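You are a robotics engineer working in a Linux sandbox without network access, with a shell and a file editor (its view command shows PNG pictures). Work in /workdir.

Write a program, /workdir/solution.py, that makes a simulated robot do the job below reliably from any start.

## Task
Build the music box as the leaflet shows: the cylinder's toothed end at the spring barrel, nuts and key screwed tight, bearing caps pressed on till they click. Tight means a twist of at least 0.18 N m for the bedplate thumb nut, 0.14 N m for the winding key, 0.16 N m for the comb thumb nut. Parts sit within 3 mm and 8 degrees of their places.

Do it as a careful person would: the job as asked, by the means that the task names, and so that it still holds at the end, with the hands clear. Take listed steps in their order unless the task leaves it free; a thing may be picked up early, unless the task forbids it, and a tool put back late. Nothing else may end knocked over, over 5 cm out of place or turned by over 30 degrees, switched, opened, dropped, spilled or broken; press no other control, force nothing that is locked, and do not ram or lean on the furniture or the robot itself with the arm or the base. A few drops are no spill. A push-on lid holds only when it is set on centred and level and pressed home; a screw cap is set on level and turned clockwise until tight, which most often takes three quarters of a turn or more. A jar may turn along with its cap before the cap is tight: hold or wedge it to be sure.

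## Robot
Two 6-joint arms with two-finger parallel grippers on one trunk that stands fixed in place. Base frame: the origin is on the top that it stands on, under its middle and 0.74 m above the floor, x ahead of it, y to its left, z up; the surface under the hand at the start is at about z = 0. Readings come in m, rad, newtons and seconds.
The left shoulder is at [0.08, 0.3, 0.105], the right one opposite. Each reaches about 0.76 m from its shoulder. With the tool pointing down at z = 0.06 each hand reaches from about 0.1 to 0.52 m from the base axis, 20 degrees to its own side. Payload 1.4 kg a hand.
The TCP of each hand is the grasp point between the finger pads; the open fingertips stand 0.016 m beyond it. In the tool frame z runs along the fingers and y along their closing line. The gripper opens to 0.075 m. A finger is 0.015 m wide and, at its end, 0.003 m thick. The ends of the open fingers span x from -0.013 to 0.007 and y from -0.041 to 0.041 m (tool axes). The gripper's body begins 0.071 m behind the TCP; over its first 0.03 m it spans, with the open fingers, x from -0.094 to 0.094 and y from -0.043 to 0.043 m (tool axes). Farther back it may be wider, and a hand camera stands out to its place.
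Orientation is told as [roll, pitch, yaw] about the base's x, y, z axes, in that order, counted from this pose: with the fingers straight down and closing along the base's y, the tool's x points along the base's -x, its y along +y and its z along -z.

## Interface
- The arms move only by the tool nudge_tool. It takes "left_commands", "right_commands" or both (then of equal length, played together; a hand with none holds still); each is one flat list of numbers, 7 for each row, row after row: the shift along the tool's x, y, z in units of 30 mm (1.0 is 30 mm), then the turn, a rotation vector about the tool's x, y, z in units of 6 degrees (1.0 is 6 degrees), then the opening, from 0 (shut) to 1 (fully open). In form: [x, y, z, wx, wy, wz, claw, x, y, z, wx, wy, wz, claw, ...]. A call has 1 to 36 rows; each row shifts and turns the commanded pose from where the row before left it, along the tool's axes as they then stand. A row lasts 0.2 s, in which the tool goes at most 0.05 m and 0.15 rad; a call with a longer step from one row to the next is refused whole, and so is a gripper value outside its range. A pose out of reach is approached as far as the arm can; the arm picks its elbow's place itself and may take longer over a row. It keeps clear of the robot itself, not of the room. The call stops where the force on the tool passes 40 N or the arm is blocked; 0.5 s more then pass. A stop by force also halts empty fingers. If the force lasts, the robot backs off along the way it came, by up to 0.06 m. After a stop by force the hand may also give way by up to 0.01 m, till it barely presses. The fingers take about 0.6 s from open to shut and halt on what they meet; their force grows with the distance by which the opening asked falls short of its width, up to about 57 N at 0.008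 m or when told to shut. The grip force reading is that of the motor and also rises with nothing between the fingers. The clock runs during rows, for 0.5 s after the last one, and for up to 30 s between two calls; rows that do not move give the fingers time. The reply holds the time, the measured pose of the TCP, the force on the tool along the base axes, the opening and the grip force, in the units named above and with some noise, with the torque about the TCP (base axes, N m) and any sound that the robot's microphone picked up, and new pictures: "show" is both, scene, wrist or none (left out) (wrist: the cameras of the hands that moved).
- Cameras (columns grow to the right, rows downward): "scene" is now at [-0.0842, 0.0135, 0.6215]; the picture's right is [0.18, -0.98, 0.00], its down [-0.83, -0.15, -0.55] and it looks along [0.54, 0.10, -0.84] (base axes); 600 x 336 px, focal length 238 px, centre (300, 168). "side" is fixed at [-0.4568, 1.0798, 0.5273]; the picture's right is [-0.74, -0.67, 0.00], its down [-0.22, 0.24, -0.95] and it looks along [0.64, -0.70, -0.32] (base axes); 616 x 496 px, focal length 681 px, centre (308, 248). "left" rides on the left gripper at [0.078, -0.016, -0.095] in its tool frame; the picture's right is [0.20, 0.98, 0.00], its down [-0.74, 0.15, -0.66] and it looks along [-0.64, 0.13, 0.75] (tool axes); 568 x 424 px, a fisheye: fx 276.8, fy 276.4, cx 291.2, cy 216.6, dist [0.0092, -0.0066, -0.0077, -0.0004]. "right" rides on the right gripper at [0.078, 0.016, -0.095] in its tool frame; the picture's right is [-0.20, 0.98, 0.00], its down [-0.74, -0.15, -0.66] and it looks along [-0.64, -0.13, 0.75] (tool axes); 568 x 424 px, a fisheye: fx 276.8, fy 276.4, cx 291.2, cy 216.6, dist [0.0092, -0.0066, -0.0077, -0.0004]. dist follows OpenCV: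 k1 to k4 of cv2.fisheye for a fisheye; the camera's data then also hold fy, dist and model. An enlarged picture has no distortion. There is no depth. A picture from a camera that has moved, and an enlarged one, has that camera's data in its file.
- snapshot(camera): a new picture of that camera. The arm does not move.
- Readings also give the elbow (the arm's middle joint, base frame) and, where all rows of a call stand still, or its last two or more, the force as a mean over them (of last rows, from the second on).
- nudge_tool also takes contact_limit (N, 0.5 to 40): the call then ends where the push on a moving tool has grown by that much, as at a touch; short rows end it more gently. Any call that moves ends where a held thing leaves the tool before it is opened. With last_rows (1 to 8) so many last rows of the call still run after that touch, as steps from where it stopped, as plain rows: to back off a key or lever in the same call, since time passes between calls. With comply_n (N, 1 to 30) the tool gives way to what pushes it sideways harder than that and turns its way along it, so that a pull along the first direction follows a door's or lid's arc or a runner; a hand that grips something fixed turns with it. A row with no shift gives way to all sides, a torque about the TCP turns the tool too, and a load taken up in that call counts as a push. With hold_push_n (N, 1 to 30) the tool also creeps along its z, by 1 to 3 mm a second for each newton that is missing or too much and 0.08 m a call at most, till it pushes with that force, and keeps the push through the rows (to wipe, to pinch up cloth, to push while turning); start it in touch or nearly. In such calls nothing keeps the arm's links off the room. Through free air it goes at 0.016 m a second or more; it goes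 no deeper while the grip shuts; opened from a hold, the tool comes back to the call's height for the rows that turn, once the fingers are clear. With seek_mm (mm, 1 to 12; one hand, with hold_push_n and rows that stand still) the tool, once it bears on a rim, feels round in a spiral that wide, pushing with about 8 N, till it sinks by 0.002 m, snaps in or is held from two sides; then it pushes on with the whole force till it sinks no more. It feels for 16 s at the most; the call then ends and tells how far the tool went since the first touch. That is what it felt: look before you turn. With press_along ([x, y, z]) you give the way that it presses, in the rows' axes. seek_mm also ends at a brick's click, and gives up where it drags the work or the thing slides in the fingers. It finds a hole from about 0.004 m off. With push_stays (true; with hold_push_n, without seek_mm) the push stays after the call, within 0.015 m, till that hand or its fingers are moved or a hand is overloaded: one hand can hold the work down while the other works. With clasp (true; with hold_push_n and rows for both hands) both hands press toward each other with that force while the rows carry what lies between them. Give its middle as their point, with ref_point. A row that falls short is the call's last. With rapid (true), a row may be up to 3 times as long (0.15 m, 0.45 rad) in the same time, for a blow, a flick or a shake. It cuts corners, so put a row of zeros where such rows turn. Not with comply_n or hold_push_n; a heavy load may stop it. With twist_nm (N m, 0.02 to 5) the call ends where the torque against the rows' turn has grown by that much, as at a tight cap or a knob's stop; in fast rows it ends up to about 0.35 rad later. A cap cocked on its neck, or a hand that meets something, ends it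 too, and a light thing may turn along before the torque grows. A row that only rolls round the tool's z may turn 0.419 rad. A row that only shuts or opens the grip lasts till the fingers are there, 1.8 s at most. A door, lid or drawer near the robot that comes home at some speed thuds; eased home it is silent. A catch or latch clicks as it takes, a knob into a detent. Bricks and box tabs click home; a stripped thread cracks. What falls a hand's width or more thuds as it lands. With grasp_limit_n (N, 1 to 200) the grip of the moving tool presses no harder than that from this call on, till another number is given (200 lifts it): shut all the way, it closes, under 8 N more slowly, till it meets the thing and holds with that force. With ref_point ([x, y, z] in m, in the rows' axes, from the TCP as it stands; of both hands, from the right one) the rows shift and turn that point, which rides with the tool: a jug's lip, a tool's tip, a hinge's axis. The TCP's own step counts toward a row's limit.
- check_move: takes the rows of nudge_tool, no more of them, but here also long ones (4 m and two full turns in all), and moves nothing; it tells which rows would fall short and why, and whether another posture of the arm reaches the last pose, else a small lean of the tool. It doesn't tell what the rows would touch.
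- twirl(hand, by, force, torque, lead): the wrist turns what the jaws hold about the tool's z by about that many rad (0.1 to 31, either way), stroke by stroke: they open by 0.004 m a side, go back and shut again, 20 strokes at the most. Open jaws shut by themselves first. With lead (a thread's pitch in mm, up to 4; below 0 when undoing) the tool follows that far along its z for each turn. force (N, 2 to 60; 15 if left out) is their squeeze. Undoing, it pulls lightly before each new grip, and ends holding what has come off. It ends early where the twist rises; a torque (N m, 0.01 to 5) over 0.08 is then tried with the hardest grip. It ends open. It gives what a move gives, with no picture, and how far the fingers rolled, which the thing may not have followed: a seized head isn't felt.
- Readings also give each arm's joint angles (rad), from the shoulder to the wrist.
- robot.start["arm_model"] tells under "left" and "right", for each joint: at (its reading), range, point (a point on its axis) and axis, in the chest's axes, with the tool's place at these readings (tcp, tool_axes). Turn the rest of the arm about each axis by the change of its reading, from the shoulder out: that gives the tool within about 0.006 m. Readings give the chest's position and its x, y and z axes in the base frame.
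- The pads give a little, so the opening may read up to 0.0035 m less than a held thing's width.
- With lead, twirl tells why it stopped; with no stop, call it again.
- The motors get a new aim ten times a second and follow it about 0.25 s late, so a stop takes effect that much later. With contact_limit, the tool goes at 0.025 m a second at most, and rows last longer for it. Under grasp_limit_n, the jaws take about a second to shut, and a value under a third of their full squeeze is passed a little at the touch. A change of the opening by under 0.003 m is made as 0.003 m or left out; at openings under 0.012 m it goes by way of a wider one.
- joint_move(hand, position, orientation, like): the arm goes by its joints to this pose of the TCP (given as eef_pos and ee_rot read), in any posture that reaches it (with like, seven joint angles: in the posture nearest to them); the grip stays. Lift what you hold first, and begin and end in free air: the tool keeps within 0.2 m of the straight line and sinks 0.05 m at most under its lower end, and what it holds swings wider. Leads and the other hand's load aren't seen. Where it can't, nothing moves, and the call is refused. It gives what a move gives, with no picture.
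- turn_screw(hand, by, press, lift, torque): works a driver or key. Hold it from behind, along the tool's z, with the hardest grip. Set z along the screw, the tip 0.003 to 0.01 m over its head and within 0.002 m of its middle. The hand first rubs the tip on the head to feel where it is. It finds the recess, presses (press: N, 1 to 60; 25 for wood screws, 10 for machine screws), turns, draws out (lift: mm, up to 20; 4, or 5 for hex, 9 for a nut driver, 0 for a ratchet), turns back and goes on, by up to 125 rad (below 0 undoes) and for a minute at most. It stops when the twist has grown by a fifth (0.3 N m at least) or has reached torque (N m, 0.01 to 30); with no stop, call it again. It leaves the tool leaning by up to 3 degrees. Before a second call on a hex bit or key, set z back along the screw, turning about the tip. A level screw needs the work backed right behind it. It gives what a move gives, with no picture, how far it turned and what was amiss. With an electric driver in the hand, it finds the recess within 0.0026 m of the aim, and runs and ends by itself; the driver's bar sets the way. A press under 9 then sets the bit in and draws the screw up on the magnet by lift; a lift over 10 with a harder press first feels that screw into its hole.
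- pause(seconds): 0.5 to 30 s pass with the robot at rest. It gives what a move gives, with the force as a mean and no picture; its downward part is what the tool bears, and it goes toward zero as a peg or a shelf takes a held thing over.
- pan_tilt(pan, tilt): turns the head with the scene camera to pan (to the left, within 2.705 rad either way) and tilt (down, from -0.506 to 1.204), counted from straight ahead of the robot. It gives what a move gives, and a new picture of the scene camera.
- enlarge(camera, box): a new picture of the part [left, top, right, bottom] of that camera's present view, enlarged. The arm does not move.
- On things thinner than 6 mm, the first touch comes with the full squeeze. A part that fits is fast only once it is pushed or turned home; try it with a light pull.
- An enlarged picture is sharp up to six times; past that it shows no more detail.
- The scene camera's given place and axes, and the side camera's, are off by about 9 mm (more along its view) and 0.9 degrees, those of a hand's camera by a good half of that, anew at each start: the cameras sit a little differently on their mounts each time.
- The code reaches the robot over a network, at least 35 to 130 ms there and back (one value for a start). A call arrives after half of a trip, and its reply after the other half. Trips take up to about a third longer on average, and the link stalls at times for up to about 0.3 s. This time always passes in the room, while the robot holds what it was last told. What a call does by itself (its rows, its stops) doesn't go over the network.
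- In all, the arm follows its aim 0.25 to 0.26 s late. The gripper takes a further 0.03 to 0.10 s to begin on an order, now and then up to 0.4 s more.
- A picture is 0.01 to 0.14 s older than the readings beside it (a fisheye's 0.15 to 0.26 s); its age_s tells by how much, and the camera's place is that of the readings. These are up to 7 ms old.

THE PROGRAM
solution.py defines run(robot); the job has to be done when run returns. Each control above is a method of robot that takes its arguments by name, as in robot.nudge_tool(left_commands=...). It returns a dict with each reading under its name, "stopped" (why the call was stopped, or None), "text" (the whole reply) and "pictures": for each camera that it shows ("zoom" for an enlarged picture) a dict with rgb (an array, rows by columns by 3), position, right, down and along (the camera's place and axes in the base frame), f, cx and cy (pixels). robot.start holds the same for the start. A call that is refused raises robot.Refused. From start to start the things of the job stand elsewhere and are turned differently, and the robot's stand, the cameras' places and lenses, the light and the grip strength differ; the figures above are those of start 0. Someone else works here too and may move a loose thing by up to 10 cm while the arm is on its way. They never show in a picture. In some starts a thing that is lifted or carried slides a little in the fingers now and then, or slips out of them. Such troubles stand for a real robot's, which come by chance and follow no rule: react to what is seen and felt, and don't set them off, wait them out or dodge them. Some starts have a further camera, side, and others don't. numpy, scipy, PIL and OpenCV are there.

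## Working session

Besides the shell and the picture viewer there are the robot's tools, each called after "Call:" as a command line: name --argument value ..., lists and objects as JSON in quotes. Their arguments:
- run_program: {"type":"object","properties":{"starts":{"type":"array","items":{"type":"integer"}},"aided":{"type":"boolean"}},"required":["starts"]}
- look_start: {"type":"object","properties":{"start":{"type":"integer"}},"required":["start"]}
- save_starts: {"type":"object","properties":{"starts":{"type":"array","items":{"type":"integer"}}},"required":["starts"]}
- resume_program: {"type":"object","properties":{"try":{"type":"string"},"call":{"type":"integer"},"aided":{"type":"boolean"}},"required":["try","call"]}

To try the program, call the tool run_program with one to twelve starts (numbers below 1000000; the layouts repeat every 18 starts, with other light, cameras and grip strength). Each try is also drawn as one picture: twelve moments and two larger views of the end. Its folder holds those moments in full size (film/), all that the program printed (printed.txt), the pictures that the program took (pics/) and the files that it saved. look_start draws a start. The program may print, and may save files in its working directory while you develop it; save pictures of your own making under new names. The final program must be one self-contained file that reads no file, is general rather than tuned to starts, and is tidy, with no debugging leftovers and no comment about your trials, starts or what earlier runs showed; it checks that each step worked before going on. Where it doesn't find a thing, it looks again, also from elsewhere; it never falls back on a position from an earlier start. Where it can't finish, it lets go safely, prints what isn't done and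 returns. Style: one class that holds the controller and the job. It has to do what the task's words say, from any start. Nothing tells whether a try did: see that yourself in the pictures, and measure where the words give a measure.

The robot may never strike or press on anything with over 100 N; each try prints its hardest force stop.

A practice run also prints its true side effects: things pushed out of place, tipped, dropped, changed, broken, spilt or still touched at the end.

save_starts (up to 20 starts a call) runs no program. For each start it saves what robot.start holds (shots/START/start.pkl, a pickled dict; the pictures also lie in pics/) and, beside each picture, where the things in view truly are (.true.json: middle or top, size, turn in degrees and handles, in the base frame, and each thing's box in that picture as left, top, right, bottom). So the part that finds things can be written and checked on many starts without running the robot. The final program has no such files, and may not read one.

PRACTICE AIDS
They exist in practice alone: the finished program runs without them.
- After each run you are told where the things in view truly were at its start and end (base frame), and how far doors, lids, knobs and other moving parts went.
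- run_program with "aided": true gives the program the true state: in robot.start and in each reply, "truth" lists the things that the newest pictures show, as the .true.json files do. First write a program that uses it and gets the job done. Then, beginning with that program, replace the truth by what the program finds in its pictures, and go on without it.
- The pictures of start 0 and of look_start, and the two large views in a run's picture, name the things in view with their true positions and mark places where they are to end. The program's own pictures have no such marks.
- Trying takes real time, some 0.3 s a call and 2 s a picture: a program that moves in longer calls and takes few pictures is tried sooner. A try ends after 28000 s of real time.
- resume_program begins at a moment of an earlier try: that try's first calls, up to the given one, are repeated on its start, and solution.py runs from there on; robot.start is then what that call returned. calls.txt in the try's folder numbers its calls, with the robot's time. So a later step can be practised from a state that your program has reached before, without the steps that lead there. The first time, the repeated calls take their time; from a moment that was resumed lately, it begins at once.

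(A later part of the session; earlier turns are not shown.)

```bash
cd /workdir && cat src/00_head.py src/40_parts.py src/50_core.py
```

```text
"""Builds the music box with two arms.

Every part is found by fitting its outline to the pictures. The same fits feed one Kalman filter that learns how the
arms and cameras differ from their readings. A planner chooses hand, grip and lean for each part, and sets the part
down in between where one grip cannot do. Each step is checked by eye and by feel, and repeated if it did not take.

Lengths are in m, except in the models, which are drawn in mm. A pose is a 4 x 4 matrix.
"""
import functools
import itertools
from types import SimpleNamespace as Record

import cv2
import numpy as np
from scipy.optimize import linear_sum_assignment
from scipy.spatial import ConvexHull
from scipy.spatial.transform import Rotation

# ---------------------------------------------------------------------------------------------------- the parts

FULL_OPENING = 0.075
CLEAR = 0.016
CARRY, NO_WAY = 3.0, 60.0
GOOD_FIT = 0.35
PITCH = 0.001
TURNING_LEAN = np.radians(14)
LEANS = (0, 10, -10, 20, -20, 30, -30, 40, -38, 48)
ROW_UNITS = np.repeat([0.03, np.radians(6)], 3)
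BACKLASH = np.array([4.5, 1.5, 0.5, 0.7, 1.5, 2.2]) * 1e-3
STIFFNESS = np.array([80.0, 80, 80, 10, 10, 10])
SLACK = np.array([2.5, 2.0, 2.0, 3.0, 2.5, 3.0]) * 1e-3
LINK = np.vstack([AXES, -AXES]) * 55
CELL = 0.005
TABLE = np.stack(np.meshgrid(np.arange(-30, 160), np.arange(-200, 200), 0, indexing='ij'), -1)[:, :, 0] * CELL

# Colours as log(R / G), log(B / G) and log(G), less those of the table: the middle and the spread of each.
COLOURS = {'wood': ((0.62, 0.05, -0.75), (0.14, 0.14, 0.45)), 'tan': ((0.34, -0.27, -0.1), (0.06, 0.13, 0.4)),
           'orange': ((0.66, -0.55, -0.7), (0.12, 0.22, 0.5)), 'brass': ((0.36, -0.7, -0.3), (0.09, 0.28, 0.6)),
           'red': ((0.8, 0.18, -0.5), (0.15, 0.13, 0.45)), 'black': ((0.12, 0.33, -1.0), (0.09, 0.16, 0.35)),
           'steel': ((0.16, 0.27, 0.25), (0.07, 0.1, 0.35))}


def solid_model(piece, points=None):
    """Adds to a shape the surface points and the bounding sphere that collision checks use."""
    if points is None:
        points = np.vstack([outline_of(piece, eye)[0] for eye in ([1, 0.2, 1], [-0.2, 1, 1])])
        points = points[np.unique((points / 0.004).round(), axis=0, return_index=True)[1]]
    middle = (points.min(0) + points.max(0)) / 2
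    return Record(**vars(piece), points=points, middle=middle, radius=np.linalg.norm(points - middle, axis=1).max())


@functools.cache
def hand_model(width):
    pieces = hand_corners(width)
    tips = [np.linspace(a, b, 5) for piece in pieces[:4] for a, b in zip(piece, piece[4:])]
    return solid_model(join(*map(hull, pieces)), np.unique(np.vstack(pieces + tips), axis=0) * MM)


def distance(model, M, other, N):
    """About how far two solid models are apart, up to 0.05."""
    if np.linalg.norm(apply(M, model.middle) - apply(N, other.middle)) > model.radius + other.radius + 0.05:
        return 0.05
    return min(0.05, clearance(other.solids, apply(inv(N) @ M, model.points)).min(),
               clearance(model.solids, apply(inv(M) @ N, other.points)).min())


def resting(thing, M):
    """The pose nearest to M in which a thing can rest on the table."""
    up, height = max(((like[:3, :3] @ rest[2, :3], rest[2, 3]) for rest in thing.rests for like in thing.likes),
                     key=lambda way: way[0] @ M[2, :3])
    axis = np.cross(up, M[2, :3])
    return pose(M[:3, :3] @ turn(unit(axis) * np.arctan2(np.linalg.norm(axis), up @ M[2, :3])), [*M[:2, 3], height])


def reversal(thing, M):
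    """The half turn about the upright through its middle, for a thing at M, in its own frame."""
    return pose(p=thing.model.middle) @ pose(turn(np.pi * M[2, :3])) @ pose(p=-thing.model.middle)


def paced(aims, pace):
    """Rows along the poses in aims, all but the first, as long as pace allows, and shorter toward the end."""
    steps = np.array([gap(a, b) for a, b in zip(aims, aims[1:])])
    cost = np.maximum(np.linalg.norm(steps[:, :3], axis=1) / 0.042, np.linalg.norm(steps[:, 3:], axis=1) / 0.135) / pace
    marks = np.r_[0, np.cumsum(cost + 1e-9)]
    stops = marks[-1] - np.r_[0, 0.3, np.arange(0.9, marks[-1], 1.0)]
    rows = []
    for stop in stops[stops > 0][::-1]:
        k = min(np.searchsorted(marks, stop) - 1, len(steps) - 1)
        rows.append(nudged(aims[k], steps[k] * (stop - marks[k]) / (marks[k + 1] - marks[k])))
    return rows


def fewest_joints(J, miss, scatter=0.0025):
    """The joint steps that best take out miss, where every joint that is moved adds its own scatter."""
    best = (np.inf, None)
    for used in itertools.product((False, True), repeat=6):
        step, columns = np.zeros(6), J[:, list(used)]
        if any(used):
            step[list(used)] = np.linalg.lstsq(columns, miss, rcond=None)[0]
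            best = min(best, (np.sum((miss - J @ step) ** 2) + np.sum((scatter * columns) ** 2), step), key=lambda b: b[0])
    return best[1]


FIXTURES = solid_model(join(rod(52, 0, 46), rim(52, 46), rod(40, 46, 98), rim(40, 98),
                            placed(rod(26, 0, 450, 30), pose(turn(-0.4 * Y), [0.012, 0, 0.07])),
                            *[placed(join(box((-38, -102, 0), (38, 102, 6), (4, 10, 0)), rod(45, 0, 150, 8)), at(60, y))
                              for y in (-300, 300)]))
LEAFLET_SHEET = placed(box((-211, 0, 0), (211, 2, 300), (40, 0, 30)), pose(turn(-0.41 * X)))
LEAFLET = solid_model(hull([(x, y, z) for x in (-215, 215) for y, z in ((-5, 0), (175, 0), (116, 280), (126, 280))]),
                      LEAFLET_SHEET.edges[:, :3])


def yaws(count):
    return pose(spin(2, np.arange(count) * 2 * np.pi / count))


def grips(width, height, ways=(0,), x=0, y=0, leans=LEANS, depth=3, final=True):
    """Ways to hold a part by a point, with the fingertips depth beyond it; final ones may seat it. A hand that leans
    far holds a little higher, to keep the corner of its fingers off what is underneath."""
    point = np.array([x, y, height]) * MM
    return [Record(pose=tool_pose(point + Z * MM * 2 * (25 < lean < 50), np.radians(way), np.radians(lean)) @ at(z=depth - 16),
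                   point=point, width=width * MM, final=final) for way in ways for lean in leans]


def end_grips(width, height, ways, x=0, y=0):
    """Holds near either end of a long part, which only serve to bring it to a better place."""
    return [grip for side in (1, -1) for grip in grips(width, height, ways, side * x, side * y, final=False)]


def make_things():
    def thing(kind, piece, colour, likes, holds, rests=(at(),), weight=0.0, wobble=0.0):
        """likes: the turns that leave it looking the same; rests: the ways in which it can lie on the table;
        wobble: how far it may be tipped from them."""
        model = solid_model(piece)
        holds = [grip for grip in holds if distance(hand_model(round((grip.width + CLEAR) / MM)), grip.pose, model, at()) > 0]
        return Record(kind=kind, model=model, colour=colour, likes=likes, grips=holds, rests=rests, weight=weight, wobble=wobble,
                      state='lost', host=None, home=None)

    rolls = pose(spin(0, np.radians(np.arange(0, 360, 15))))
    lying = pose(spin(0, np.pi / 2), np.array([0, 14, 7]) * MM)
    by_wings = [grip for leans, depth in (((55, -55, 70, -70, 90, -90, 110, -110, 125, -125), 4.5), ((-41,), 1.5))
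                for grip in grips(42, 21, (90,), leans=leans, depth=depth, final=False)]
    by_ends = [Record(pose=inv(lying) @ grip.pose, width=grip.width, final=False) for grip in grips(26, 7, (0, 180), y=1)]
    things = [thing('base', base_shape(), 'wood', yaws(1), [], [at(z=6)]),
              thing('bedplate', bedplate_shape(), 'tan', yaws(1), grips(22, 12, (0, 180), y=-37), weight=8.0),
              thing('cylinder', cylinder_shape(), 'brass', rolls, grips(30, -3, (0, 180)) + end_grips(30, -3, (0, 180), 30), [at(z=18.4)]),
              thing('comb', comb_shape(), 'steel', yaws(1), grips(22, 7.5, (0, 180)) + end_grips(22, 7.5, (0, 180), 35)),
              thing('governor', governor_shape(), 'black', yaws(4), grips(22, 18)),
              thing('barrel', barrel_shape(), 'orange', yaws(24), grips(44, 9)),
              thing('fan', fan_shape(), 'brass', yaws(2), grips(13, 7) + grips(40, 7, (90,), final=False)),
              thing('key', key_shape(), 'steel', yaws(2), grips(14, 17) + by_wings + by_ends, [lying, at()], wobble=0.1)]
    for _ in range(2):
        things += [thing('bedplate nut', nut_shape(13.0, 7.3, 3.33), 'black', yaws(24), grips(26, 11)),
                   thing('cap', cap_shape(), 'red', yaws(2), grips(17, 8, (90,)) + grips(35, 8) + end_grips(17, 8, (90,), y=10)),
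                   thing('comb nut', nut_shape(), 'brass', yaws(24), grips(23, 11))]
    things += [thing(size + ' bell', bell_shape(radius), 'steel', yaws(24), grips(14, 21))
               for size, radius in (('large', 25), ('middle', 21.5), ('small', 18))]
    for number, one in enumerate(things):
        one.name = (one.kind, number)
    return things


def step(kind, host, seat, depth, torque=0.0, click=False, free=False):
    """One step of the leaflet. depth: how far over its seat a part first meets its host; free: any turn about z will do."""
    return Record(kind=kind, host=host, seat=seat, depth=depth * MM, torque=torque, click=click, free=free,
                  stop=0.006 if torque else 0.004 if click else 0.0, thing=None, rise=None, done=False)


def make_steps():
    sides = (-1, 1)
    return [step('bedplate', 'base', at(0, -20, 23), 19.3),
            *[step('bedplate nut', 'base', at(100 * side, -57, 28), 14.3, 0.18) for side in sides],
            step('cylinder', 'bedplate', at(0, 13, 29.3), 19),
            *[step('cap', 'bedplate', at(66 * side, 13, 39), 6, click=True) for side in sides],
            step('comb', 'bedplate', at(0, -37, 28), 24),
            *[step('comb nut', 'bedplate', at(37 * side, -37, 40), 12, 0.16) for side in sides],
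            step('governor', 'bedplate', at(101, 27, 5), 8), step('barrel', 'bedplate', at(-101, 27, 5), 37),
            step('fan', 'governor', at(0, 0, 30), 17, free=True),
            step('key', 'bedplate', at(-101, 27, 29), 13, 0.14, free=True),
            *[step(size + ' bell', 'base', at(x, 67, 69), 28.5) for size, x in (('large', -62), ('middle', 0), ('small', 56))]]
# ---------------------------------------------------------------------------------------------------- the robot


class MusicBoxBuilder:
    """The controller and the job."""

    def __init__(self, robot):
        self.robot, self.reading, self.snapped, self.synced = robot, robot.start, False, None
        self.slots, self.errors, self.doubt = {}, np.zeros(0), np.zeros((0, 0))
        self.arms = {hand: self.make_arm(hand) for hand in SIDE}
        self.head = Record(name='scene', view=None, place=camera_pose(robot.start['pictures']['scene']))
        self.believe('scene', spread([0.009] * 3, [0.016] * 3))
        self.things, self.steps, self.failures = make_things(), make_steps(), []
        self.base, self.bedplate = self.things[:2]
        self.leaflet = Record(pose=at(0, 165, -6), share=0.0)
        self.table_colour, self.table_map = {}, np.zeros(TABLE.shape[:2])

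    def make_arm(self, hand):
        G = read_pose(self.reading, hand)
        arm = Record(name=hand, q=read_joints(self.reading, hand), aim=G, opening=1.0, held=None, view=None, lag=np.zeros(6),
                     trim=np.zeros((2, 6)), sag=np.zeros(6), push=0.0, mount=inv(G) @ camera_pose(self.reading['pictures'][hand]))
        self.believe((hand, 'joints'), spread(0.015, 0.02, 0.02, 0.06, 0.03, 0.05))
        self.believe((hand, 'foot'), spread(0.014, 0.006, 0.006, [0.006] * 3))
        self.believe((hand, 'mount'), spread([0.006] * 3, [0.008] * 3))
        self.believe((hand, 'slack'), spread(SLACK))
        return arm

    # ------------------------------------------------------------------------------------------------ the filter
    # It holds six numbers each for an arm's joint offsets, its foot, its camera's mount and its passing slack, for
    # the scene camera's mount, and for how far each thing lies from where it was first taken to be.

    def believe(self, key, covariance):
        """Starts an entry of the filter afresh."""
        if key not in self.slots:
            self.slots[key] = slice(len(self.errors), len(self.errors) + 6)
            self.errors, self.doubt = np.pad(self.errors, (0, 6)), np.pad(self.doubt, (0, 6))
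        slot = self.slots[key]
        self.errors[slot] = self.doubt[slot, :] = self.doubt[:, slot] = 0
        self.doubt[slot, slot] = covariance

    def error(self, *key):
        return self.errors[self.slots[key if len(key) > 1 else key[0]]]

    def offsets(self, arm):
        return self.error(arm.name, 'joints') + self.error(arm.name, 'slack') - arm.lag

    def tool(self, arm, q=None):
        """Where the tool truly is, now or at the joint readings q."""
        q = arm.q if q is None else q
        return nudged(np.eye(4), self.error(arm.name, 'foot')) @ forward(arm.name, q + self.offsets(arm))[0]

    def joints_for(self, arm, G):
        return inverse(arm.name, inv(nudged(np.eye(4), self.error(arm.name, 'foot'))) @ G) - self.offsets(arm)

    def mount(self, arm):
        return nudged(arm.mount, self.error(arm.name, 'mount'))

    def camera(self, eye):
        return nudged(eye.place, self.error('scene')) if eye is self.head else self.tool(eye) @ self.mount(eye)

    def place_of(self, thing):
        """Where a thing is. Its home is given in its host's frame: the room, another thing or the camera of a hand."""
        own = nudged(thing.home, self.error(thing.name))
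        if thing.host is None:
            return own
        return (self.camera(thing.host) if thing.state == 'held' else self.place_of(thing.host)) @ own

    def in_hand(self, arm):
        return inv(self.tool(arm)) @ self.place_of(arm.held)

    def expect(self, eye, thing):
        """The pose in which a camera should see a thing (None: its own fingers), and how each error would change it."""
        H = np.zeros((6, len(self.errors)))
        seen = inv(self.mount(eye)) if thing is None else inv(self.camera(eye)) @ self.place_of(thing)
        carrier = thing
        while carrier is not None and carrier is not eye:
            H[:, self.slots[carrier.name]] = adjoint(inv(self.place_of(thing)) @ self.place_of(carrier))
            carrier = carrier.host
        if carrier is None:
            H[:, self.slots['scene' if eye is self.head else (eye.name, 'mount')]] = -adjoint(inv(seen))
        if carrier is None and thing is not None and eye is not self.head:
            joints = -adjoint(inv(self.mount(eye) @ seen)) @ jacobian(eye.name, eye.q + self.offsets(eye))
            H[:, self.slots[eye.name, 'joints']] = H[:, self.slots[eye.name, 'slack']] = joints
            H[:, self.slots[eye.name, 'foot']] = -adjoint(inv(self.place_of(thing)))
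        return seen, H

    def learn(self, eye, thing, fit, noise):
        """Takes a fitted pose into the filter."""
        before = self.errors.copy()
        for _ in range(3):
            seen, H = self.expect(eye, thing)
            gain = self.doubt @ H.T @ np.linalg.inv(np.eye(6) + fit.information @ (H @ self.doubt @ H.T + noise))
            self.errors = before + gain @ (fit.information @ (gap(seen, fit.pose) + H @ (self.errors - before)) + fit.pull)
        self.doubt -= gain @ fit.information @ H @ self.doubt
        self.doubt = (self.doubt + self.doubt.T) / 2

    def put(self, thing, M, shift, swing, host=None, level=(0.0003, 0.003)):
        """Notes that a thing rests at about M, on the table or on its host."""
        axes = adjoint(pose(M[:3, :3].T))
        thing.host, thing.home, thing.state = host, M, 'loose' if host is None else 'fitted'
        rocking = spread([0] * 5, thing.wobble * (M[2, 2] < 0.5))
        self.believe(thing.name, axes @ spread(shift, shift, level[0], level[1], level[1], swing) @ axes.T + rocking)

    # ------------------------------------------------------------------------------------------------ calls

    def call(self, name, **arguments):
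        reply = getattr(self.robot, name)(**arguments)
        if 'left_eef_pos' in reply:
            self.reading, self.snapped = reply, self.snapped or 'snap' in reply['text'].partition('heard:')[2].split('\n')[0]
            for arm in self.arms.values():
                self.follow(arm, read_joints(reply, arm.name))
        for eye in (self.head, *self.arms.values()):
            if eye.name in reply.get('pictures', {}):
                eye.view = make_view(reply['pictures'][eye.name])
                eye.place = camera_pose(reply['pictures'][eye.name])
        return reply

    def follow(self, arm, q):
        """Keeps the play in the gears and the passing slack in step with the readings."""
        step = q - arm.q
        arm.q, arm.lag = q, np.clip(arm.lag + step, -BACKLASH, BACKLASH)
        kept = np.exp(-np.linalg.norm(step) / 0.4 - 0.15 * (np.abs(step) > 0.002))
        slot = self.slots[arm.name, 'slack']
        self.errors[slot] *= kept
        self.doubt[slot, :] *= kept[:, None]
        self.doubt[:, slot] *= kept
        self.doubt[slot, slot] += spread(SLACK * np.sqrt(1 - kept ** 2))

    def resync(self, arm):
        """Makes the commanded pose known by setting it to the reading; that of the other arm is then no longer known.
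        If it is refused, the next move goes by the reading."""
        hand, arm.aim, arm.sag, self.synced = arm.name, read_pose(self.reading, arm.name), np.zeros(6), None
        try:
            self.call('joint_move', hand=hand, position=list(self.reading[hand + '_eef_pos']),
                      orientation=list(self.reading[hand + '_ee_rot']), like=list(self.reading[hand + '_joint angles']))
            self.synced = arm
        except self.robot.Refused:
            pass

    def rows(self, arm, aims):
        numbers = []
        for before, aim in zip([arm.aim, *aims], aims):
            numbers += [*map(float, gap(before, aim) / ROW_UNITS), float(arm.opening)]
        return numbers

    def play(self, arm, aims, look=False, **options):
        """Runs the commanded poses, one a row. False if the arm was stopped or fell short."""
        aims = list(aims) + list(aims[-1:] or [arm.aim]) * (3 if look or not aims else 0)
        for first in range(0, len(aims), 36):
            part = aims[first:first + 36]
            reply = self.call('nudge_tool', show='wrist' if look and first + 36 >= len(aims) else 'none',
                              **{arm.name + '_commands': self.rows(arm, part)}, **options)
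            arm.aim = part[-1]
            if reply['stopped'] or 'out of reach' in reply['text']:
                self.resync(arm)
                if look:
                    self.call('snapshot', camera=arm.name)
                return False
        return True

    # ------------------------------------------------------------------------------------------------ moving

    def friction(self, arm, q):
        """How far each joint's aim has to lead it for it to turn forward (first row) and backward (second row)."""
        _, points, _ = forward(arm.name, q)
        reach = (points[2:4] - points[1]) @ heading(q[0])
        load = abs(reach @ [12.0, 21.0])
        ahead = np.array([6.5, 3 + 1.5 * load, 14, 13, 13.5, 14])
        behind = np.array([6.5, 3 + 3.1 * load, 20.5, 14, 14, 14])
        return np.array([ahead, -behind]) * 1e-3 + arm.trim

    def sag(self, arm, q):
        """How far each joint's aim has to lead it to bear what the hand holds, or to press it down."""
        if not arm.held:
            return np.zeros(6)
        G, points, axes = forward(arm.name, q)
        centre = apply(G @ self.in_hand(arm), arm.held.model.middle)
        return np.cross(axes, centre - points)[:, 2] * (arm.held.weight - arm.push) / STIFFNESS

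    def drive(self, arm, route, pace=1.0, look=False, free=True, **options):
        """Takes the joints through the readings in route, leading each one by its friction and its load. Moves that
        are free of contact correct that lead."""
        if not (len(route) and np.isfinite(route).all()):
            if look:
                self.play(arm, [], look)
            return False
        if self.synced is not arm:
            self.resync(arm)
        lead, q, aims = inverse(arm.name, arm.aim) - arm.q - arm.sag, arm.q, [arm.aim]
        start, way = arm.q, np.zeros(6)
        for goal in route:
            moving = np.abs(goal - q) > 5e-4
            way = np.where(moving, np.sign(goal - q), way)
            lead, arm.sag = np.where(moving, np.where(way > 0, *self.friction(arm, goal)), lead), self.sag(arm, goal)
            aims.append(forward(arm.name, np.clip(goal + lead + arm.sag, JOINT_LOW, JOINT_HIGH))[0])
            q = goal
        done = self.play(arm, paced(aims, pace), look, **options)
        if done and free and self.synced is arm:
            short = np.clip(q - arm.q, -0.012, 0.012) * (way != 0)
            moved = np.abs(arm.q - start) > 0.001
            arm.trim += short * np.where(np.array([way > 0, way < 0]), np.where(moved, 0.6, 1.0), 0.15)
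            arm.trim = arm.trim.clip(-0.03, 0.03)
        return done

    def settle(self, arm, goal, point=np.zeros(3), within=(0.001, 0.001, 0.001, 0.015, 0.015, 0.015), tries=5):
        """Brings the tool to goal, moving as few joints as will do. point rides with the tool and is what has to be
        within the given bounds, along and about the axes of the room. Gives what is left, in units of those bounds."""
        end = self.joints_for(arm, goal)
        if joint_room(end) < -0.02 or np.abs(end - arm.q).max() > 0.4:
            return np.inf
        for attempt in range(tries + 1):
            G = self.tool(arm)
            frame = adjoint(pose(G[:3, :3], -G[:3, :3] @ point)) / np.array(within)[:, None]
            miss, J = frame @ gap(G, goal), frame @ jacobian(arm.name, arm.q)
            if not np.abs(miss).max() > 1 or attempt == tries:
                break
            change = fewest_joints(J, miss)
            if not self.drive(arm, [arm.q + change if np.abs(change).max() < 0.1 else self.joints_for(arm, goal)], 0.4):
                break
        return np.abs(miss).max()

    def line_to(self, arm, goal):
        """Joint readings along the straight way to goal, as far as it is in reach."""
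        start = self.tool(arm)
        step, swing = goal[:3, 3] - start[:3, 3], turn_vector(goal[:3, :3] @ start[:3, :3].T)
        count = int(max(np.linalg.norm(step) / 0.012, np.linalg.norm(swing) / 0.1)) + 1
        route = [self.joints_for(arm, pose(turn(swing * k / count) @ start[:3, :3], start[:3, 3] + step * k / count))
                 for k in range(1, count + 1)]
        return list(itertools.takewhile(lambda q: joint_room(q) > -0.03, route))

    def raised(self, arm, q, height):
        """Joint readings for the same pose with the TCP at least at height, drawn in as far as that needs."""
        G = self.tool(arm, q)
        if G[2, 3] >= height:
            return q
        lifted = np.array([shifted(G, Z * (height - G[2, 3]) - heading(q[0]) * back) for back in np.arange(0, 0.3, 0.005)])
        options = self.joints_for(arm, lifted)
        return options[np.argmax(np.minimum(joint_room(options), 0.03))]

    def travel(self, arm, goal, look=False):
        """Moves to goal, up, across and down, as low as is safely clear of everything."""
        end, world, best = self.joints_for(arm, goal), self.world(), (-1.0, None)
        low = min(self.tool(arm)[2, 3], goal[2, 3])
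        if joint_room(end) < -0.02:
            return False
        for height in [low] + [h for h in (0.07, 0.09, 0.11, 0.13, 0.15, 0.18, 0.22) if h > low]:
            count = int(np.abs(end - arm.q).max() / 0.06) + 2
            across = [self.raised(arm, q, height) for q in np.linspace(arm.q, end, count)]
            up, down = ([self.raised(arm, q, h) for h in np.arange(z, height, 0.012)[1:]]
                        for q, z in ((arm.q, self.tool(arm)[2, 3]), (end, goal[2, 3])))
            route = up + across + down[::-1] + [end]
            if joint_room(np.array(route)).min() < -0.02:
                continue
            room = np.array([self.room(arm, self.tool(arm, q), world) for q in route])
            away = np.array([np.abs(q - [arm.q, end]).max(1) for q in route]) * 0.1
            margin = (room - np.minimum(0.022, (away + room[[0, -1]] - 0.003).min(1))).min()
            if margin > best[0]:
                best = (margin, route)
            if margin >= 0:
                break
        if best[1] is None:
            return False
        return self.drive(arm, best[1], 0.6 if arm.held else 1.0, look)

    def grip(self, arm, width, look=False, **options):
        """Opens or shuts the fingers to width."""
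        arm.opening = float(np.clip(width / FULL_OPENING, 0, 1))
        self.play(arm, [arm.aim] * 2, look, **options)

    def width(self, arm):
        return self.reading[arm.name + '_grip_width']

    def park(self, arm, swing=1.2):
        goal = tool_pose(arm_foot(arm.name) + 0.3 * heading(swing * SIDE[arm.name]) + 0.15 * Z, swing * SIDE[arm.name], 0.2)
        if np.linalg.norm(gap(self.tool(arm), goal)[:3]) > 0.05:
            self.travel(arm, goal)

    # ------------------------------------------------------------------------------------------------ keeping clear

    def world(self, without=()):
        """The solids and the surface points of what the hand must not touch."""
        pieces = [Record(place=np.eye(4), model=FIXTURES)]
        if self.base.state != 'lost':
            pieces.append(Record(place=self.place_of(self.base) @ self.leaflet.pose, model=LEAFLET))
        pieces += [Record(place=self.place_of(thing), model=thing.model) for thing in self.things
                   if thing.state in ('loose', 'fitted') and not any(thing is other for other in without)]
        return pieces

    def room(self, arm, G, world, width=None, floor=True):
        """The least distance of the hand at G, and of what it holds, from the things in world and from the table."""
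        movers = [(G, hand_model(round((arm.opening * FULL_OPENING if width is None else width) / MM)))]
        if arm.held:
            movers[0] = G, hand_model(round(self.width(arm) / MM))
            movers.append((G @ self.in_hand(arm), arm.held.model))
        least = min(apply(M, model.points)[:, 2].min() for M, model in movers) if floor else 1.0
        return min(least, *[distance(model, M, piece.model, piece.place) for M, model in movers for piece in world])
```

```bash
cd /workdir && cat src/70_plan.py dev/harness.py dev/probe.py dev/x_g.py dev/build.py dev/t_plan.py dev/t_why.py
```

```text
    # ------------------------------------------------------------------------------------------------ planning

    def first(self, kind):
        return next(thing for thing in self.things if thing.kind == kind)

    def seats(self, step, thing):
        """All the poses in which a thing would sit right, in its host's frame."""
        return step.seat @ (yaws(24) if step.free else thing.likes)

    def at_rest(self, thing):
        """Where a thing lies, leaving out how far it is tipped."""
        M = self.place_of(thing)
        return pose(resting(thing, M)[:3, :3], M[:3, 3])

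    def effort(self, grasps, places, steps):
        """How awkward it is to hold a thing at places, by grasp and by arm, where the hand also has to make each of
        the given steps from there. Infinite where it cannot be done."""
        G = places[..., None, :, :] @ np.array(grasps)
        lowest = (G[..., 2, :3] @ hand_model(40).points.T).min(-1) + G[..., 2, 3]
        usable = (lowest > -0.0008) & (G[..., 2, 2] < -0.5)
        out = np.full((*usable.shape, 2), np.inf)
        G = G[usable]
        for number, arm in enumerate(self.arms.values()):
            joints = [self.joints_for(arm, M) for M in (G, *[move(G) for move in steps])]
            room = np.min([comfort(arm.name, q) for q in joints], axis=0)
            cost = np.where(room > 0.02, 0.1 / room.clip(0.02) + 0.5 * joints[0][:, 4] ** 2 + 6 * (1 + G[:, 2, 2]), np.inf)
            for _, M in [failure for failure in self.failures if failure[0] is arm]:
                cost += 3 * np.exp(-np.square((G - M)[:, :3] / [0.4, 0.4, 0.4, 0.03]).sum((1, 2)))
            out[usable, number] = cost
        return out.reshape(*usable.shape[:-1], -1)

    def crowding(self, thing, grip, place, given):
        """A cost that grows as the open hand comes near other things, with the thing held at place; and as the
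        thing itself does, unless that place is given."""
        G, world = place @ grip.pose, self.world([thing])
        hand = hand_model(round(min(grip.width + CLEAR, FULL_OPENING) / MM))
        room = min(distance(hand, G, piece.model, piece.place) for piece in world)
        if not given:
            room = min(room, *[distance(thing.model, place, piece.model, piece.place) + 0.004 for piece in world])
        if room < 0.0002:
            return np.inf
        return max(0, 0.005 / room - 0.5) + max(0, 3 - 100 * distance(hand, G, FIXTURES, at()))

    def seating(self, step, grasps, seats):
        return 1.5 * self.effort(grasps, seats, [lambda G: shifted(G, Z * (step.depth + 0.01))])

    def best_seat(self, arm, step, width):
        """Which of its seats suits the held thing best, as it lies in the fingers; None if none will do."""
        grip = Record(pose=inv(self.in_hand(arm)), width=width)
        seats = self.place_of(self.first(step.host)) @ self.seats(step, arm.held)
        costs = self.seating(step, [grip.pose], seats)[:, list(self.arms).index(arm.name)]
        costs = [cost + self.crowding(arm.held, grip, seat, True) if np.isfinite(cost) else cost for cost, seat in zip(costs, seats)]
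        return int(np.argmin(costs)) if np.isfinite(min(costs)) else None

    def free_places(self, thing):
        """Poses in which a thing could be set down for a while."""
        bare = (cv2.medianBlur(self.table_map.astype(np.float32), 5) > 0.5) & (TABLE[..., 0] > 0.06)
        bare = cv2.distanceTransform(bare.astype(np.uint8), cv2.DIST_L2, 3)
        spots, room = TABLE[::6, ::6].reshape(-1, 3), bare[::6, ::6].ravel() * CELL
        for piece in self.world([thing]):
            room = np.minimum(room, clearance(piece.model.solids, apply(inv(piece.place), spots + 0.008 * Z)))
        out = np.array([np.linalg.norm(spots - arm_foot(hand), axis=1) for hand in SIDE])
        good = (room > 0.6 * thing.model.radius + 0.02) & (out.min(0) > 0.18) & (out.min(0) < 0.46)
        order = np.argsort(-(np.minimum(room, 0.07) + 0.05 * (out.max(0) < 0.5) - 0.1 * np.abs(out.min(0) - 0.33))[good])
        turns = yaws(1 if len(thing.likes) > 8 and thing.kind != 'cylinder' else 12)
        return [pose(p=spot) @ swing @ rest for spot in spots[good][order[:90]] for swing in turns for rest in thing.rests]

    def plan(self, step, thing, relays=()):
        """The cheapest way from where a thing lies to its seat, as a cost and a list of carries. It may be set down
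        at the relays, to be taken up in another way or by the other hand."""
        seats = self.place_of(self.first(step.host)) @ self.seats(step, thing)
        here, below = self.at_rest(thing), resting(thing, self.place_of(thing))
        lying = np.array([here if (here - below)[2, 3] > 0.005 else below, *relays])[:, None] @ thing.likes
        present = [thing.host.grip, Record(pose=inv(self.in_hand(thing.host)))] if thing.state == 'held' else []
        present = [Record(pose=grip.pose, width=present[0].width, final=False) for grip in present]
        holds = [(grip, arm) for grip in present + thing.grips for arm in self.arms.values()]
        places, grasps = [*lying, seats], [grip.pose for grip in present + thing.grips]
        costs = [*self.effort(grasps, lying, [lambda G: G @ at(z=-35), lambda G: shifted(G, 0.012 * Z)]),
                 self.seating(step, grasps, seats) + [0 if grip.final else np.inf for grip, _ in holds]]
        for cost, place in zip(costs, lying[:, 0, :3, 3]):
            cost += np.linalg.norm(place - lying[0, 0, :3, 3]) + np.linalg.norm(place - seats[0, :3, 3])
        if present:
            costs[0][:] = np.inf
            costs[0][0, list(SIDE).index(thing.host.name):4:2] = CARRY, 0
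        least, checked = np.array([cost.min(0) for cost in costs]), {(0, 0, hold) for hold in range(2 * len(present))}
        while True:
            ahead, choices = least[-1], []
            for _ in range(2 if relays else 0):
                onward = least[:-1] + CARRY + ahead
                via = np.vstack([least[:-1] + onward.min(1).clip(None, NO_WAY)[:, None], least[-1]])
                via[0] = np.inf
                ahead, choices = via.min(0), [(via.argmin(0), onward.argmin(1)), *choices]
            total = least[0] + CARRY + ahead
            if not np.isfinite(total.min()):
                return np.inf, []
            hold, start, visits = total.argmin(), 0, []
            for ends, next_holds in [*choices, (np.full(len(holds), len(lying)), None)]:
                visits += [(place, costs[place][:, hold].argmin(), hold) for place in (start, ends[hold])]
                if ends[hold] == len(lying):
                    break
                start, hold = ends[hold], next_holds[ends[hold]]
            if checked.issuperset(visits):
                return total.min(), [Record(grip=holds[hold][0], arm=holds[hold][1], like=thing.likes[like], variant=variant,
                                            goal=places[end][variant], last=end == len(lying))
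                                     for (_, like, hold), (end, variant, _) in zip(visits[::2], visits[1::2])]
            for place, like, hold in set(visits) - checked:
                grip = holds[hold][0]
                costs[place][like, hold] += self.crowding(thing, grip, places[place][like], place in (0, len(lying)))
                least[place] = costs[place].min(0)
                checked.add((place, like, hold))

    def choose(self, step):
        """The loose thing to use for a step, and its carries."""
        things = [thing for thing in self.things if thing.kind == step.kind and thing.state == 'loose']
        plans = [(*self.plan(step, thing), thing) for thing in things]
        if min(plan[0] for plan in plans) > 10:
            plans = [(*self.plan(step, thing, self.free_places(thing)), thing) for thing in things]
        cost, carries, thing = min(plans, key=lambda plan: plan[0])
        return thing, carries if cost < NO_WAY else []



# ======== dev harness ========
import pickle, sys, time, json, os
np.set_printoptions(precision=2, suppress=True, linewidth=200)
LOG = []; TXT = open('trace.txt', 'w'); NOW = Record(n=0, tag='', t0=time.time(), truth={})
def note(*a): print('[%d]' % NOW.n, *a, file=TXT, flush=True)
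USUAL = ('clock', 'left_', 'right_', 'left joints', 'right joints', 'chest', 'head pan', 'truth')
def nm(t): return '%s#%d' % t.name if t else 'fingers'
class Dev(MusicBoxBuilder):
    def __init__(self, robot):
        pickle.dump(robot.start, open('start.pkl', 'wb')); super().__init__(robot)
    def call(self, name, **kw):
        t = time.time(); r = super().call(name, **kw); NOW.n += 1
        e = {a: b for a, b in r.items() if a not in ('pictures',)}
        e.update(name=name, tag=NOW.tag, kw={a: b for a, b in kw.items() if 'commands' not in a}, n=NOW.n, pics={}, real=time.time() - t,
                 rows=max([len(b) // 7 for a, b in kw.items() if 'commands' in a] + [0]))
        for c, p in r.get('pictures', {}).items():
            e['pics'][c] = {a: b for a, b in p.items() if a != 'rgb'}; e['pics'][c]['file'] = 'p%04d_%s.png' % (NOW.n, c)
            cv2.imwrite(e['pics'][c]['file'], p['rgb'][..., ::-1])
        if r.get('pictures'): self.snap(e)
        e['tool'] = {h: self.tool(a) for h, a in self.arms.items()}; e['aim'] = {h: a.aim for h, a in self.arms.items()}
        if r.get('truth'): NOW.truth = r['truth']
        if name not in ('enlarge', 'snapshot'):
            for l in r['text'].split('\n'):
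                if l.strip() and not l.startswith(USUAL) and 'picture' not in l: note('TEXT', l[:300])
        LOG.append(e); return r
    def snap(self, e):
        e['cam'] = {eye.name: self.camera(eye) for eye in (self.head, *self.arms.values())}
        e['mount'] = {h: self.mount(a) for h, a in self.arms.items()}
        e['things'] = {t.name: (t.state, self.place_of(t)) for t in self.things if t.state != 'lost'}
    def search_fit(self, *a):
        self._fit = super().search_fit(*a); return self._fit
    def learn(self, eye, thing, fit, noise):
        seen = self.expect(eye, thing)[0]; super().learn(eye, thing, fit, noise); self._fit = fit
        LOG[-1].setdefault('fits', []).append((eye.name, thing.name if thing else None, fit.pose, fit.share)); self.snap(LOG[-1])
        d = gap(seen, fit.pose); R = (self.camera(eye) @ seen)[:3, :3]
        note('  see', eye.name[0], nm(thing), '%.2f n%d s%.1f' % (fit.share, fit.count, getattr(fit, 'surprise', 0)), (np.r_[R @ d[:3], R @ d[3:]] * 1e3).round(1))
    def measure(self, eye, thing, *a, **k):
        ok = super().measure(eye, thing, *a, **k)
        if not ok: note('  MISS', eye.name, nm(thing), 'share %.2f n %d' % (self._fit.share, self._fit.count))
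        return ok
    def note_found(self, eye, thing, fit):
        super().note_found(eye, thing, fit); note('FOUND', eye.name, nm(thing), '%.2f' % fit.quality, self.middle(thing)[:2] * 100)
    def recheck(self, eye):
        a = self.lost(); super().recheck(eye)
        for t in self.lost():
            if not any(t is x for x in a): note('GONE', eye.name, nm(t))
    def travel(self, arm, goal, *a, **k):
        r = super().travel(arm, goal, *a, **k)
        if not r: note('TRAVEL FAILED', arm.name, goal[:3, 3] * 100)
        return r
    def settle(self, arm, goal, *a, **k):
        n = NOW.n; r = super().settle(arm, goal, *a, **k); G = self.tool(arm)
        note('  settle %d calls %.1f' % (NOW.n - n, r), ((G[:3, 3] - goal[:3, 3]) * 1e3).round(1)); return r
    def choose(self, step):
        t = time.time(); thing, carries = super().choose(step)
        note('plan', nm(thing), '%.1fs' % (time.time() - t), *['%s lean %.0f -> %s;' % (c.arm.name, np.degrees(np.arccos(np.clip(-(c.goal @ c.grip.pose)[2, 2], -1, 1))), c.goal[:3, 3]) for c in carries]); return thing, carries
    def lower(self, arm, step, v):
        self._seat = v; self._held = (arm, nudged(arm.held.home, self.error(arm.held.name)), 'held'); seat = self.seat_pose(step, v); a = self.offset(arm, seat) * 1e3; r = super().lower(arm, step, v); note('lower', r, a.round(1), '->', (self.offset(arm, seat) * 1e3).round(1), self.force(arm)[:3]); return r
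    def let_go(self, arm, *a, **k):
        step = next((x for x in self.steps if x.thing is arm.held), None)
        if step and getattr(self, '_seat', None) is not None and arm.held and arm.held.state == 'fitted' and os.environ.get('X', '1'):
            self.play(arm, [], look=True); th = arm.held; keep = (th.host, th.home, th.state, self.errors.copy(), self.doubt.copy())
            th.host, th.home, th.state = self._held; self.believe(th.name, spread([1e-4] * 3, [1e-3] * 3)); self.sight(arm, step, self._seat); o = self.offset(arm, self.seat_pose(step, self._seat)); d = unit(self.middle(th) - self.camera(arm)[:3, 3])
            note('SEATED', th.kind, o * 1e3, 'sight', d, 'along %.2f' % (1e3 * (o[:2] @ d[:2]) / (d[:2] @ d[:2])))
            th.host, th.home, th.state, self.errors, self.doubt = keep; self._seat = None
        super().let_go(arm, *a, **k)
    def bear(self, arm, f, seat):
        r = super().bear(arm, f, seat); note('  bear %.0f: %.1f' % (f, r * 1e3), self.force(arm)[:3]); return r
    def sits(self, arm, step, *a):
        r = super().sits(arm, step, *a); th = step.thing; M = inv(self.place_of(th.host)) @ self.place_of(th); note('sits', r, ((M - step.seat)[:3, 3] * 1e3).round(2), (M[:2, 2] * 1e3).round(0)); return r
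    def roll(self, arm, *a, **k):
        r = super().roll(arm, *a, **k)
        if arm.opening == 0: note('  roll', r, 'tz %.2f' % self.twist(arm))
        return r
    def take(self, thing, c):
        r = super().take(thing, c); note('took', r, self.width(c.arm), self.force(c.arm)[:3]); return r
    def save(self, name=None):
        pickle.dump(LOG, open('log.pkl', 'wb'))
        if name:
            note('CHECKPOINT', name, 'clock', self.reading['clock'], 'real %.0f' % (time.time() - NOW.t0))
            d = {k: v for k, v in vars(self).items() if k not in ('robot', '_fit', 'reading')}
            keep = [(e, e.view) for e in (self.head, *self.arms.values())]
            for e, _ in keep: e.view = None
            pickle.dump(d, open('state_%d.pkl' % NOW.n, 'wb'))
            for e, v in keep: e.view = v
    @classmethod
    def resume(cls, robot, run, n):
        s = cls.__new__(cls); vars(s).update(pickle.load(open('/workdir/runs/%s/state_%d.pkl' % (run, n), 'rb'))); s.robot, s.reading = robot, robot.start; NOW.n = n; pickle.dump(robot.start, open('start.pkl', 'wb'))
        for old, fresh in zip(s.things, make_things()):
            vars(old).update({k: v for k, v in vars(fresh).items() if k not in ('state', 'home', 'host')})
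        for old, fresh in zip(s.steps, make_steps()): vars(old).update({k: v for k, v in vars(fresh).items() if k not in ('thing', 'rise') or k not in vars(old)})
        for a in s.arms.values(): vars(a).setdefault('push', 0.0)
        vars(s).setdefault('snapped', False); vars(s).setdefault('synced', None)
        return s
    def force(self, arm): return np.r_[self.reading[arm.name + '_wrist_force'], self.reading[arm.name + '_torque']]
def truth_pose(t, thing):
    R = turn(Z * np.radians(t['yaw'])) @ thing.rests[0][:3, :3]
    P = thing.model.points; return pose(R, np.array(t['centre']) - R @ ((P.min(0) + P.max(0)) / 2))
NAMES = {'spring barrel': 'barrel', 'pinned cylinder': 'cylinder', 'steel comb': 'comb', 'governor fan': 'fan', 'bedplate thumb nut': 'bedplate nut', 'winding key': 'key', 'bearing cap': 'cap', 'comb thumb nut': 'comb nut'}
def use_truth(s, truth, sig=0.002):
    for t in truth:
        th = next(x for x in s.things if x.kind == NAMES.get(t['name'], t['name']) and x.state == 'lost'); s.put(th, truth_pose(t, th), sig, 0.02)
def probe(s,arm,step,variant,extra=0.006,inc=0.003):
    seat=lambda: s.seat_pose(step,variant); off=lambda: s.offset(arm,seat())*1e3
    note('hover',off(),s.force(arm))
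    q0=arm.q.copy(); e2=np.eye(6)[1]/s.lever(arm)
    for k in (0.003,0.006,0.009,0.012):
        s.drive(arm,[np.r_[arm.q[0],(q0+e2*k)[1],arm.q[2:]]],0.3,free=False); note(' J2',k,off(),s.force(arm))
def descend(s,arm,step,variant,to,inc=0.003):
    seat=s.seat_pose(step,variant); off=lambda: s.offset(arm,seat)*1e3; z=off()[2]*MM; lat=off()*MM*[1,1,0,0,0,0]
    while z>to:
        z-=inc; s.drive(arm,[s.joints_for(arm,shifted(seat,lat[:3]+Z*z)@inv(s.in_hand(arm)))],0.3,free=False); note(' down %.1f'%(z*1e3),off(),s.force(arm))

def bring(s,step):
    for _ in range(4):
        thing,carries=s.choose(step); step.thing=thing; c=carries[0]; arm=c.arm
        ok=s.take(thing,c); note('took',ok,s.width(arm),s.force(arm))
        if ok and c.last: break
        if ok: s.set_down(c)
    v=s.best_seat(arm,step,c.grip.width); assert v is not None
    assert s.travel(arm,shifted(s.seat_pose(step,v),Z*(step.depth+0.01))@inv(s.in_hand(arm)),look=True)
    assert s.line_up(arm,step,v); s.cur=(arm,v,c); s.save('lined'); return arm,v
def tyaw(s,arm): return np.arctan2(*(-s.tool(arm)[1::-1,0]))
def creep(s,arm,th,yaw,end,inc,most,word):
    while yaw>end:
        yaw-=inc; q=s.joints_for(arm,s.turning_pose(th,yaw)); rate=(q-s.joints_for(arm,s.turning_pose(th,yaw+0.02)))/0.02
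        s.drive(arm,[q],0.6,free=False); tau=(STIFFNESS*(q-arm.q))@rate
        note(' yaw %.2f lag %.0f tau %.2f tz %.2f'%(yaw,(tyaw(s,arm)-yaw)*1e3,tau,s.force(arm)[5]),[t['yaw'] for t in NOW.truth if word in t['name'] and t['centre'][2]>0.03])
        if tau>most or 'crack' in s.reading['text']: return True
def run(robot):
    s = Dev(robot)
    try:
        ok = s.survey(); note('SURVEY', ok, [nm(t) for t in s.lost()])
        for h in SIDE: note('errors',*[s.error(h,k)*1e3 for k in ('joints','foot','mount')])
        s.save('surveyed')
    finally: s.save()
import sys,glob
s=''.join(open(f).read().rstrip('\n')+('\n\n\n' if f[-12:] and int(f.split('/')[-1][:2])<50 else '\n\n') for f in sorted(glob.glob('/workdir/src/[0-9]*.py')))
if len(sys.argv)>1:
    if 'def run(' in s: s=s[:s.index('def run(')]
    s+=''.join(open('/workdir/dev/%s.py'%n).read()+'\n' for n in ('harness','probe',sys.argv[1]))
open('/workdir/solution.py','w').write(s.rstrip('\n')+'\n'); compile(s,'s','exec')
import sys,os,pickle,json,glob,time; os.makedirs('/tmp/rp',exist_ok=True); os.chdir('/tmp/rp'); exec(open('/workdir/dev/t_head.py').read().split("if __name__")[0])
class R: pass
def setup(n):
    r=R(); r.start=pickle.load(open('/workdir/shots/%d/start.pkl'%n,'rb')); s=MusicBoxBuilder(r)
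    f='/workdir/shots/%d/base.pkl'%n
    if not os.path.exists(f):
        s.head.view=make_view(r.start['pictures']['scene']); s.lost=lambda: []; s.scan(s.head); B=s.place_of(s.base)
        pickle.dump(B,open(f,'wb')); s=MusicBoxBuilder(r)
    B=pickle.load(open(f,'rb')); s.put(s.base,at(*(B[:2,3]/MM),6,np.arctan2(B[1,0],B[0,0])),0.01,0.02)
    s.leaflet=pickle.load(open(f.replace('base','leaflet'),'rb')); s.table_map=1.0*((TABLE[...,0]>0)&(TABLE[...,0]<0.68)&(TABLE[...,1]>-0.55)&(TABLE[...,1]<0.85))
    use_truth(s,truth_of('start%d'%n)); return s
def lean(G): return np.degrees(np.arccos(np.clip(-G[2,2],-1,1)))
if __name__=='__main__':
  for n in map(int,sys.argv[1:]):
    s=setup(n); o=[]; t=time.time()
    for st in s.steps:
        things=[x for x in s.things if x.kind==st.kind and x.state=='loose']
        if not things: o.append(st.kind+' UNKNOWN'); continue
        plans=[(*s.plan(st,x),x) for x in things]
        if min(p[0] for p in plans)>10: plans=[(*s.plan(st,x,s.free_places(x)),x) for x in things]
        cost,c,th=min(plans,key=lambda p:p[0]); p=s.middle(th)
        s.put(th,shifted(st.seat,Z*st.stop*bool(st.torque)),0.001,0.01,s.first(st.host))
        w='%s %s%.0f'%(st.kind.replace('bedplate nut','Bn').replace('comb nut','Cn').replace(' bell','')[:4],''.join(x.arm.name[0] for x in c),cost)
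        if cost>22: w=w.upper()+'(%.2f,%.2f)'%tuple(p[:2])
        if st.torque: w+='/%.1f'%(0.1*max(len(s.arc(a,th))-1 for a in s.arms.values()))
        s.put(th,st.seat,0.001,0.01,s.first(st.host)); o.append(w)
    print(n,'(%.2f,%.2f)'%tuple(s.place_of(s.base)[:2,3]),'%.0fs'%(time.time()-t),', '.join(o),flush=True)
import sys; exec(open('/workdir/dev/t_plan.py').read().split("if __name__=='__main__':\n  for n")[0])
for n in map(int,sys.argv[1:]):
    s=setup(n)
    for st in s.steps:
        things=[x for x in s.things if x.kind==st.kind and x.state=='loose']
        plans=[(*s.plan(st,x),x) for x in things]
        if min(p[0] for p in plans)>10: plans=[(*s.plan(st,x,s.free_places(x)),x) for x in things]
        cost,c,th=min(plans,key=lambda p:p[0])
        if cost>22:
            M=resting(th,s.place_of(th))@th.likes; G=[g.pose for g in th.grips]
            e0=s.effort(G,M,[]); e=s.effort(G,M,[lambda G: G @ at(z=-35), lambda G: shifted(G, 0.012 * Z)])
            ok=[(l,h) for l,h in zip(*np.nonzero(np.isfinite(e)))]
            cr=[s.crowding(th,th.grips[h//2],M[l],False) for l,h in ok]
            print(n,th.kind,s.middle(th)[:2],'yaw %.0f'%np.degrees(np.arctan2(M[0,1,0],M[0,0,0])),'cost %.0f'%cost,'reach',np.isfinite(e0).sum(),'with approach',len(ok),'uncrowded',np.isfinite(cr).sum(),'relays',len(s.free_places(th)))
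        s.put(th,st.seat,0.001,0.01,s.first(st.host))
```

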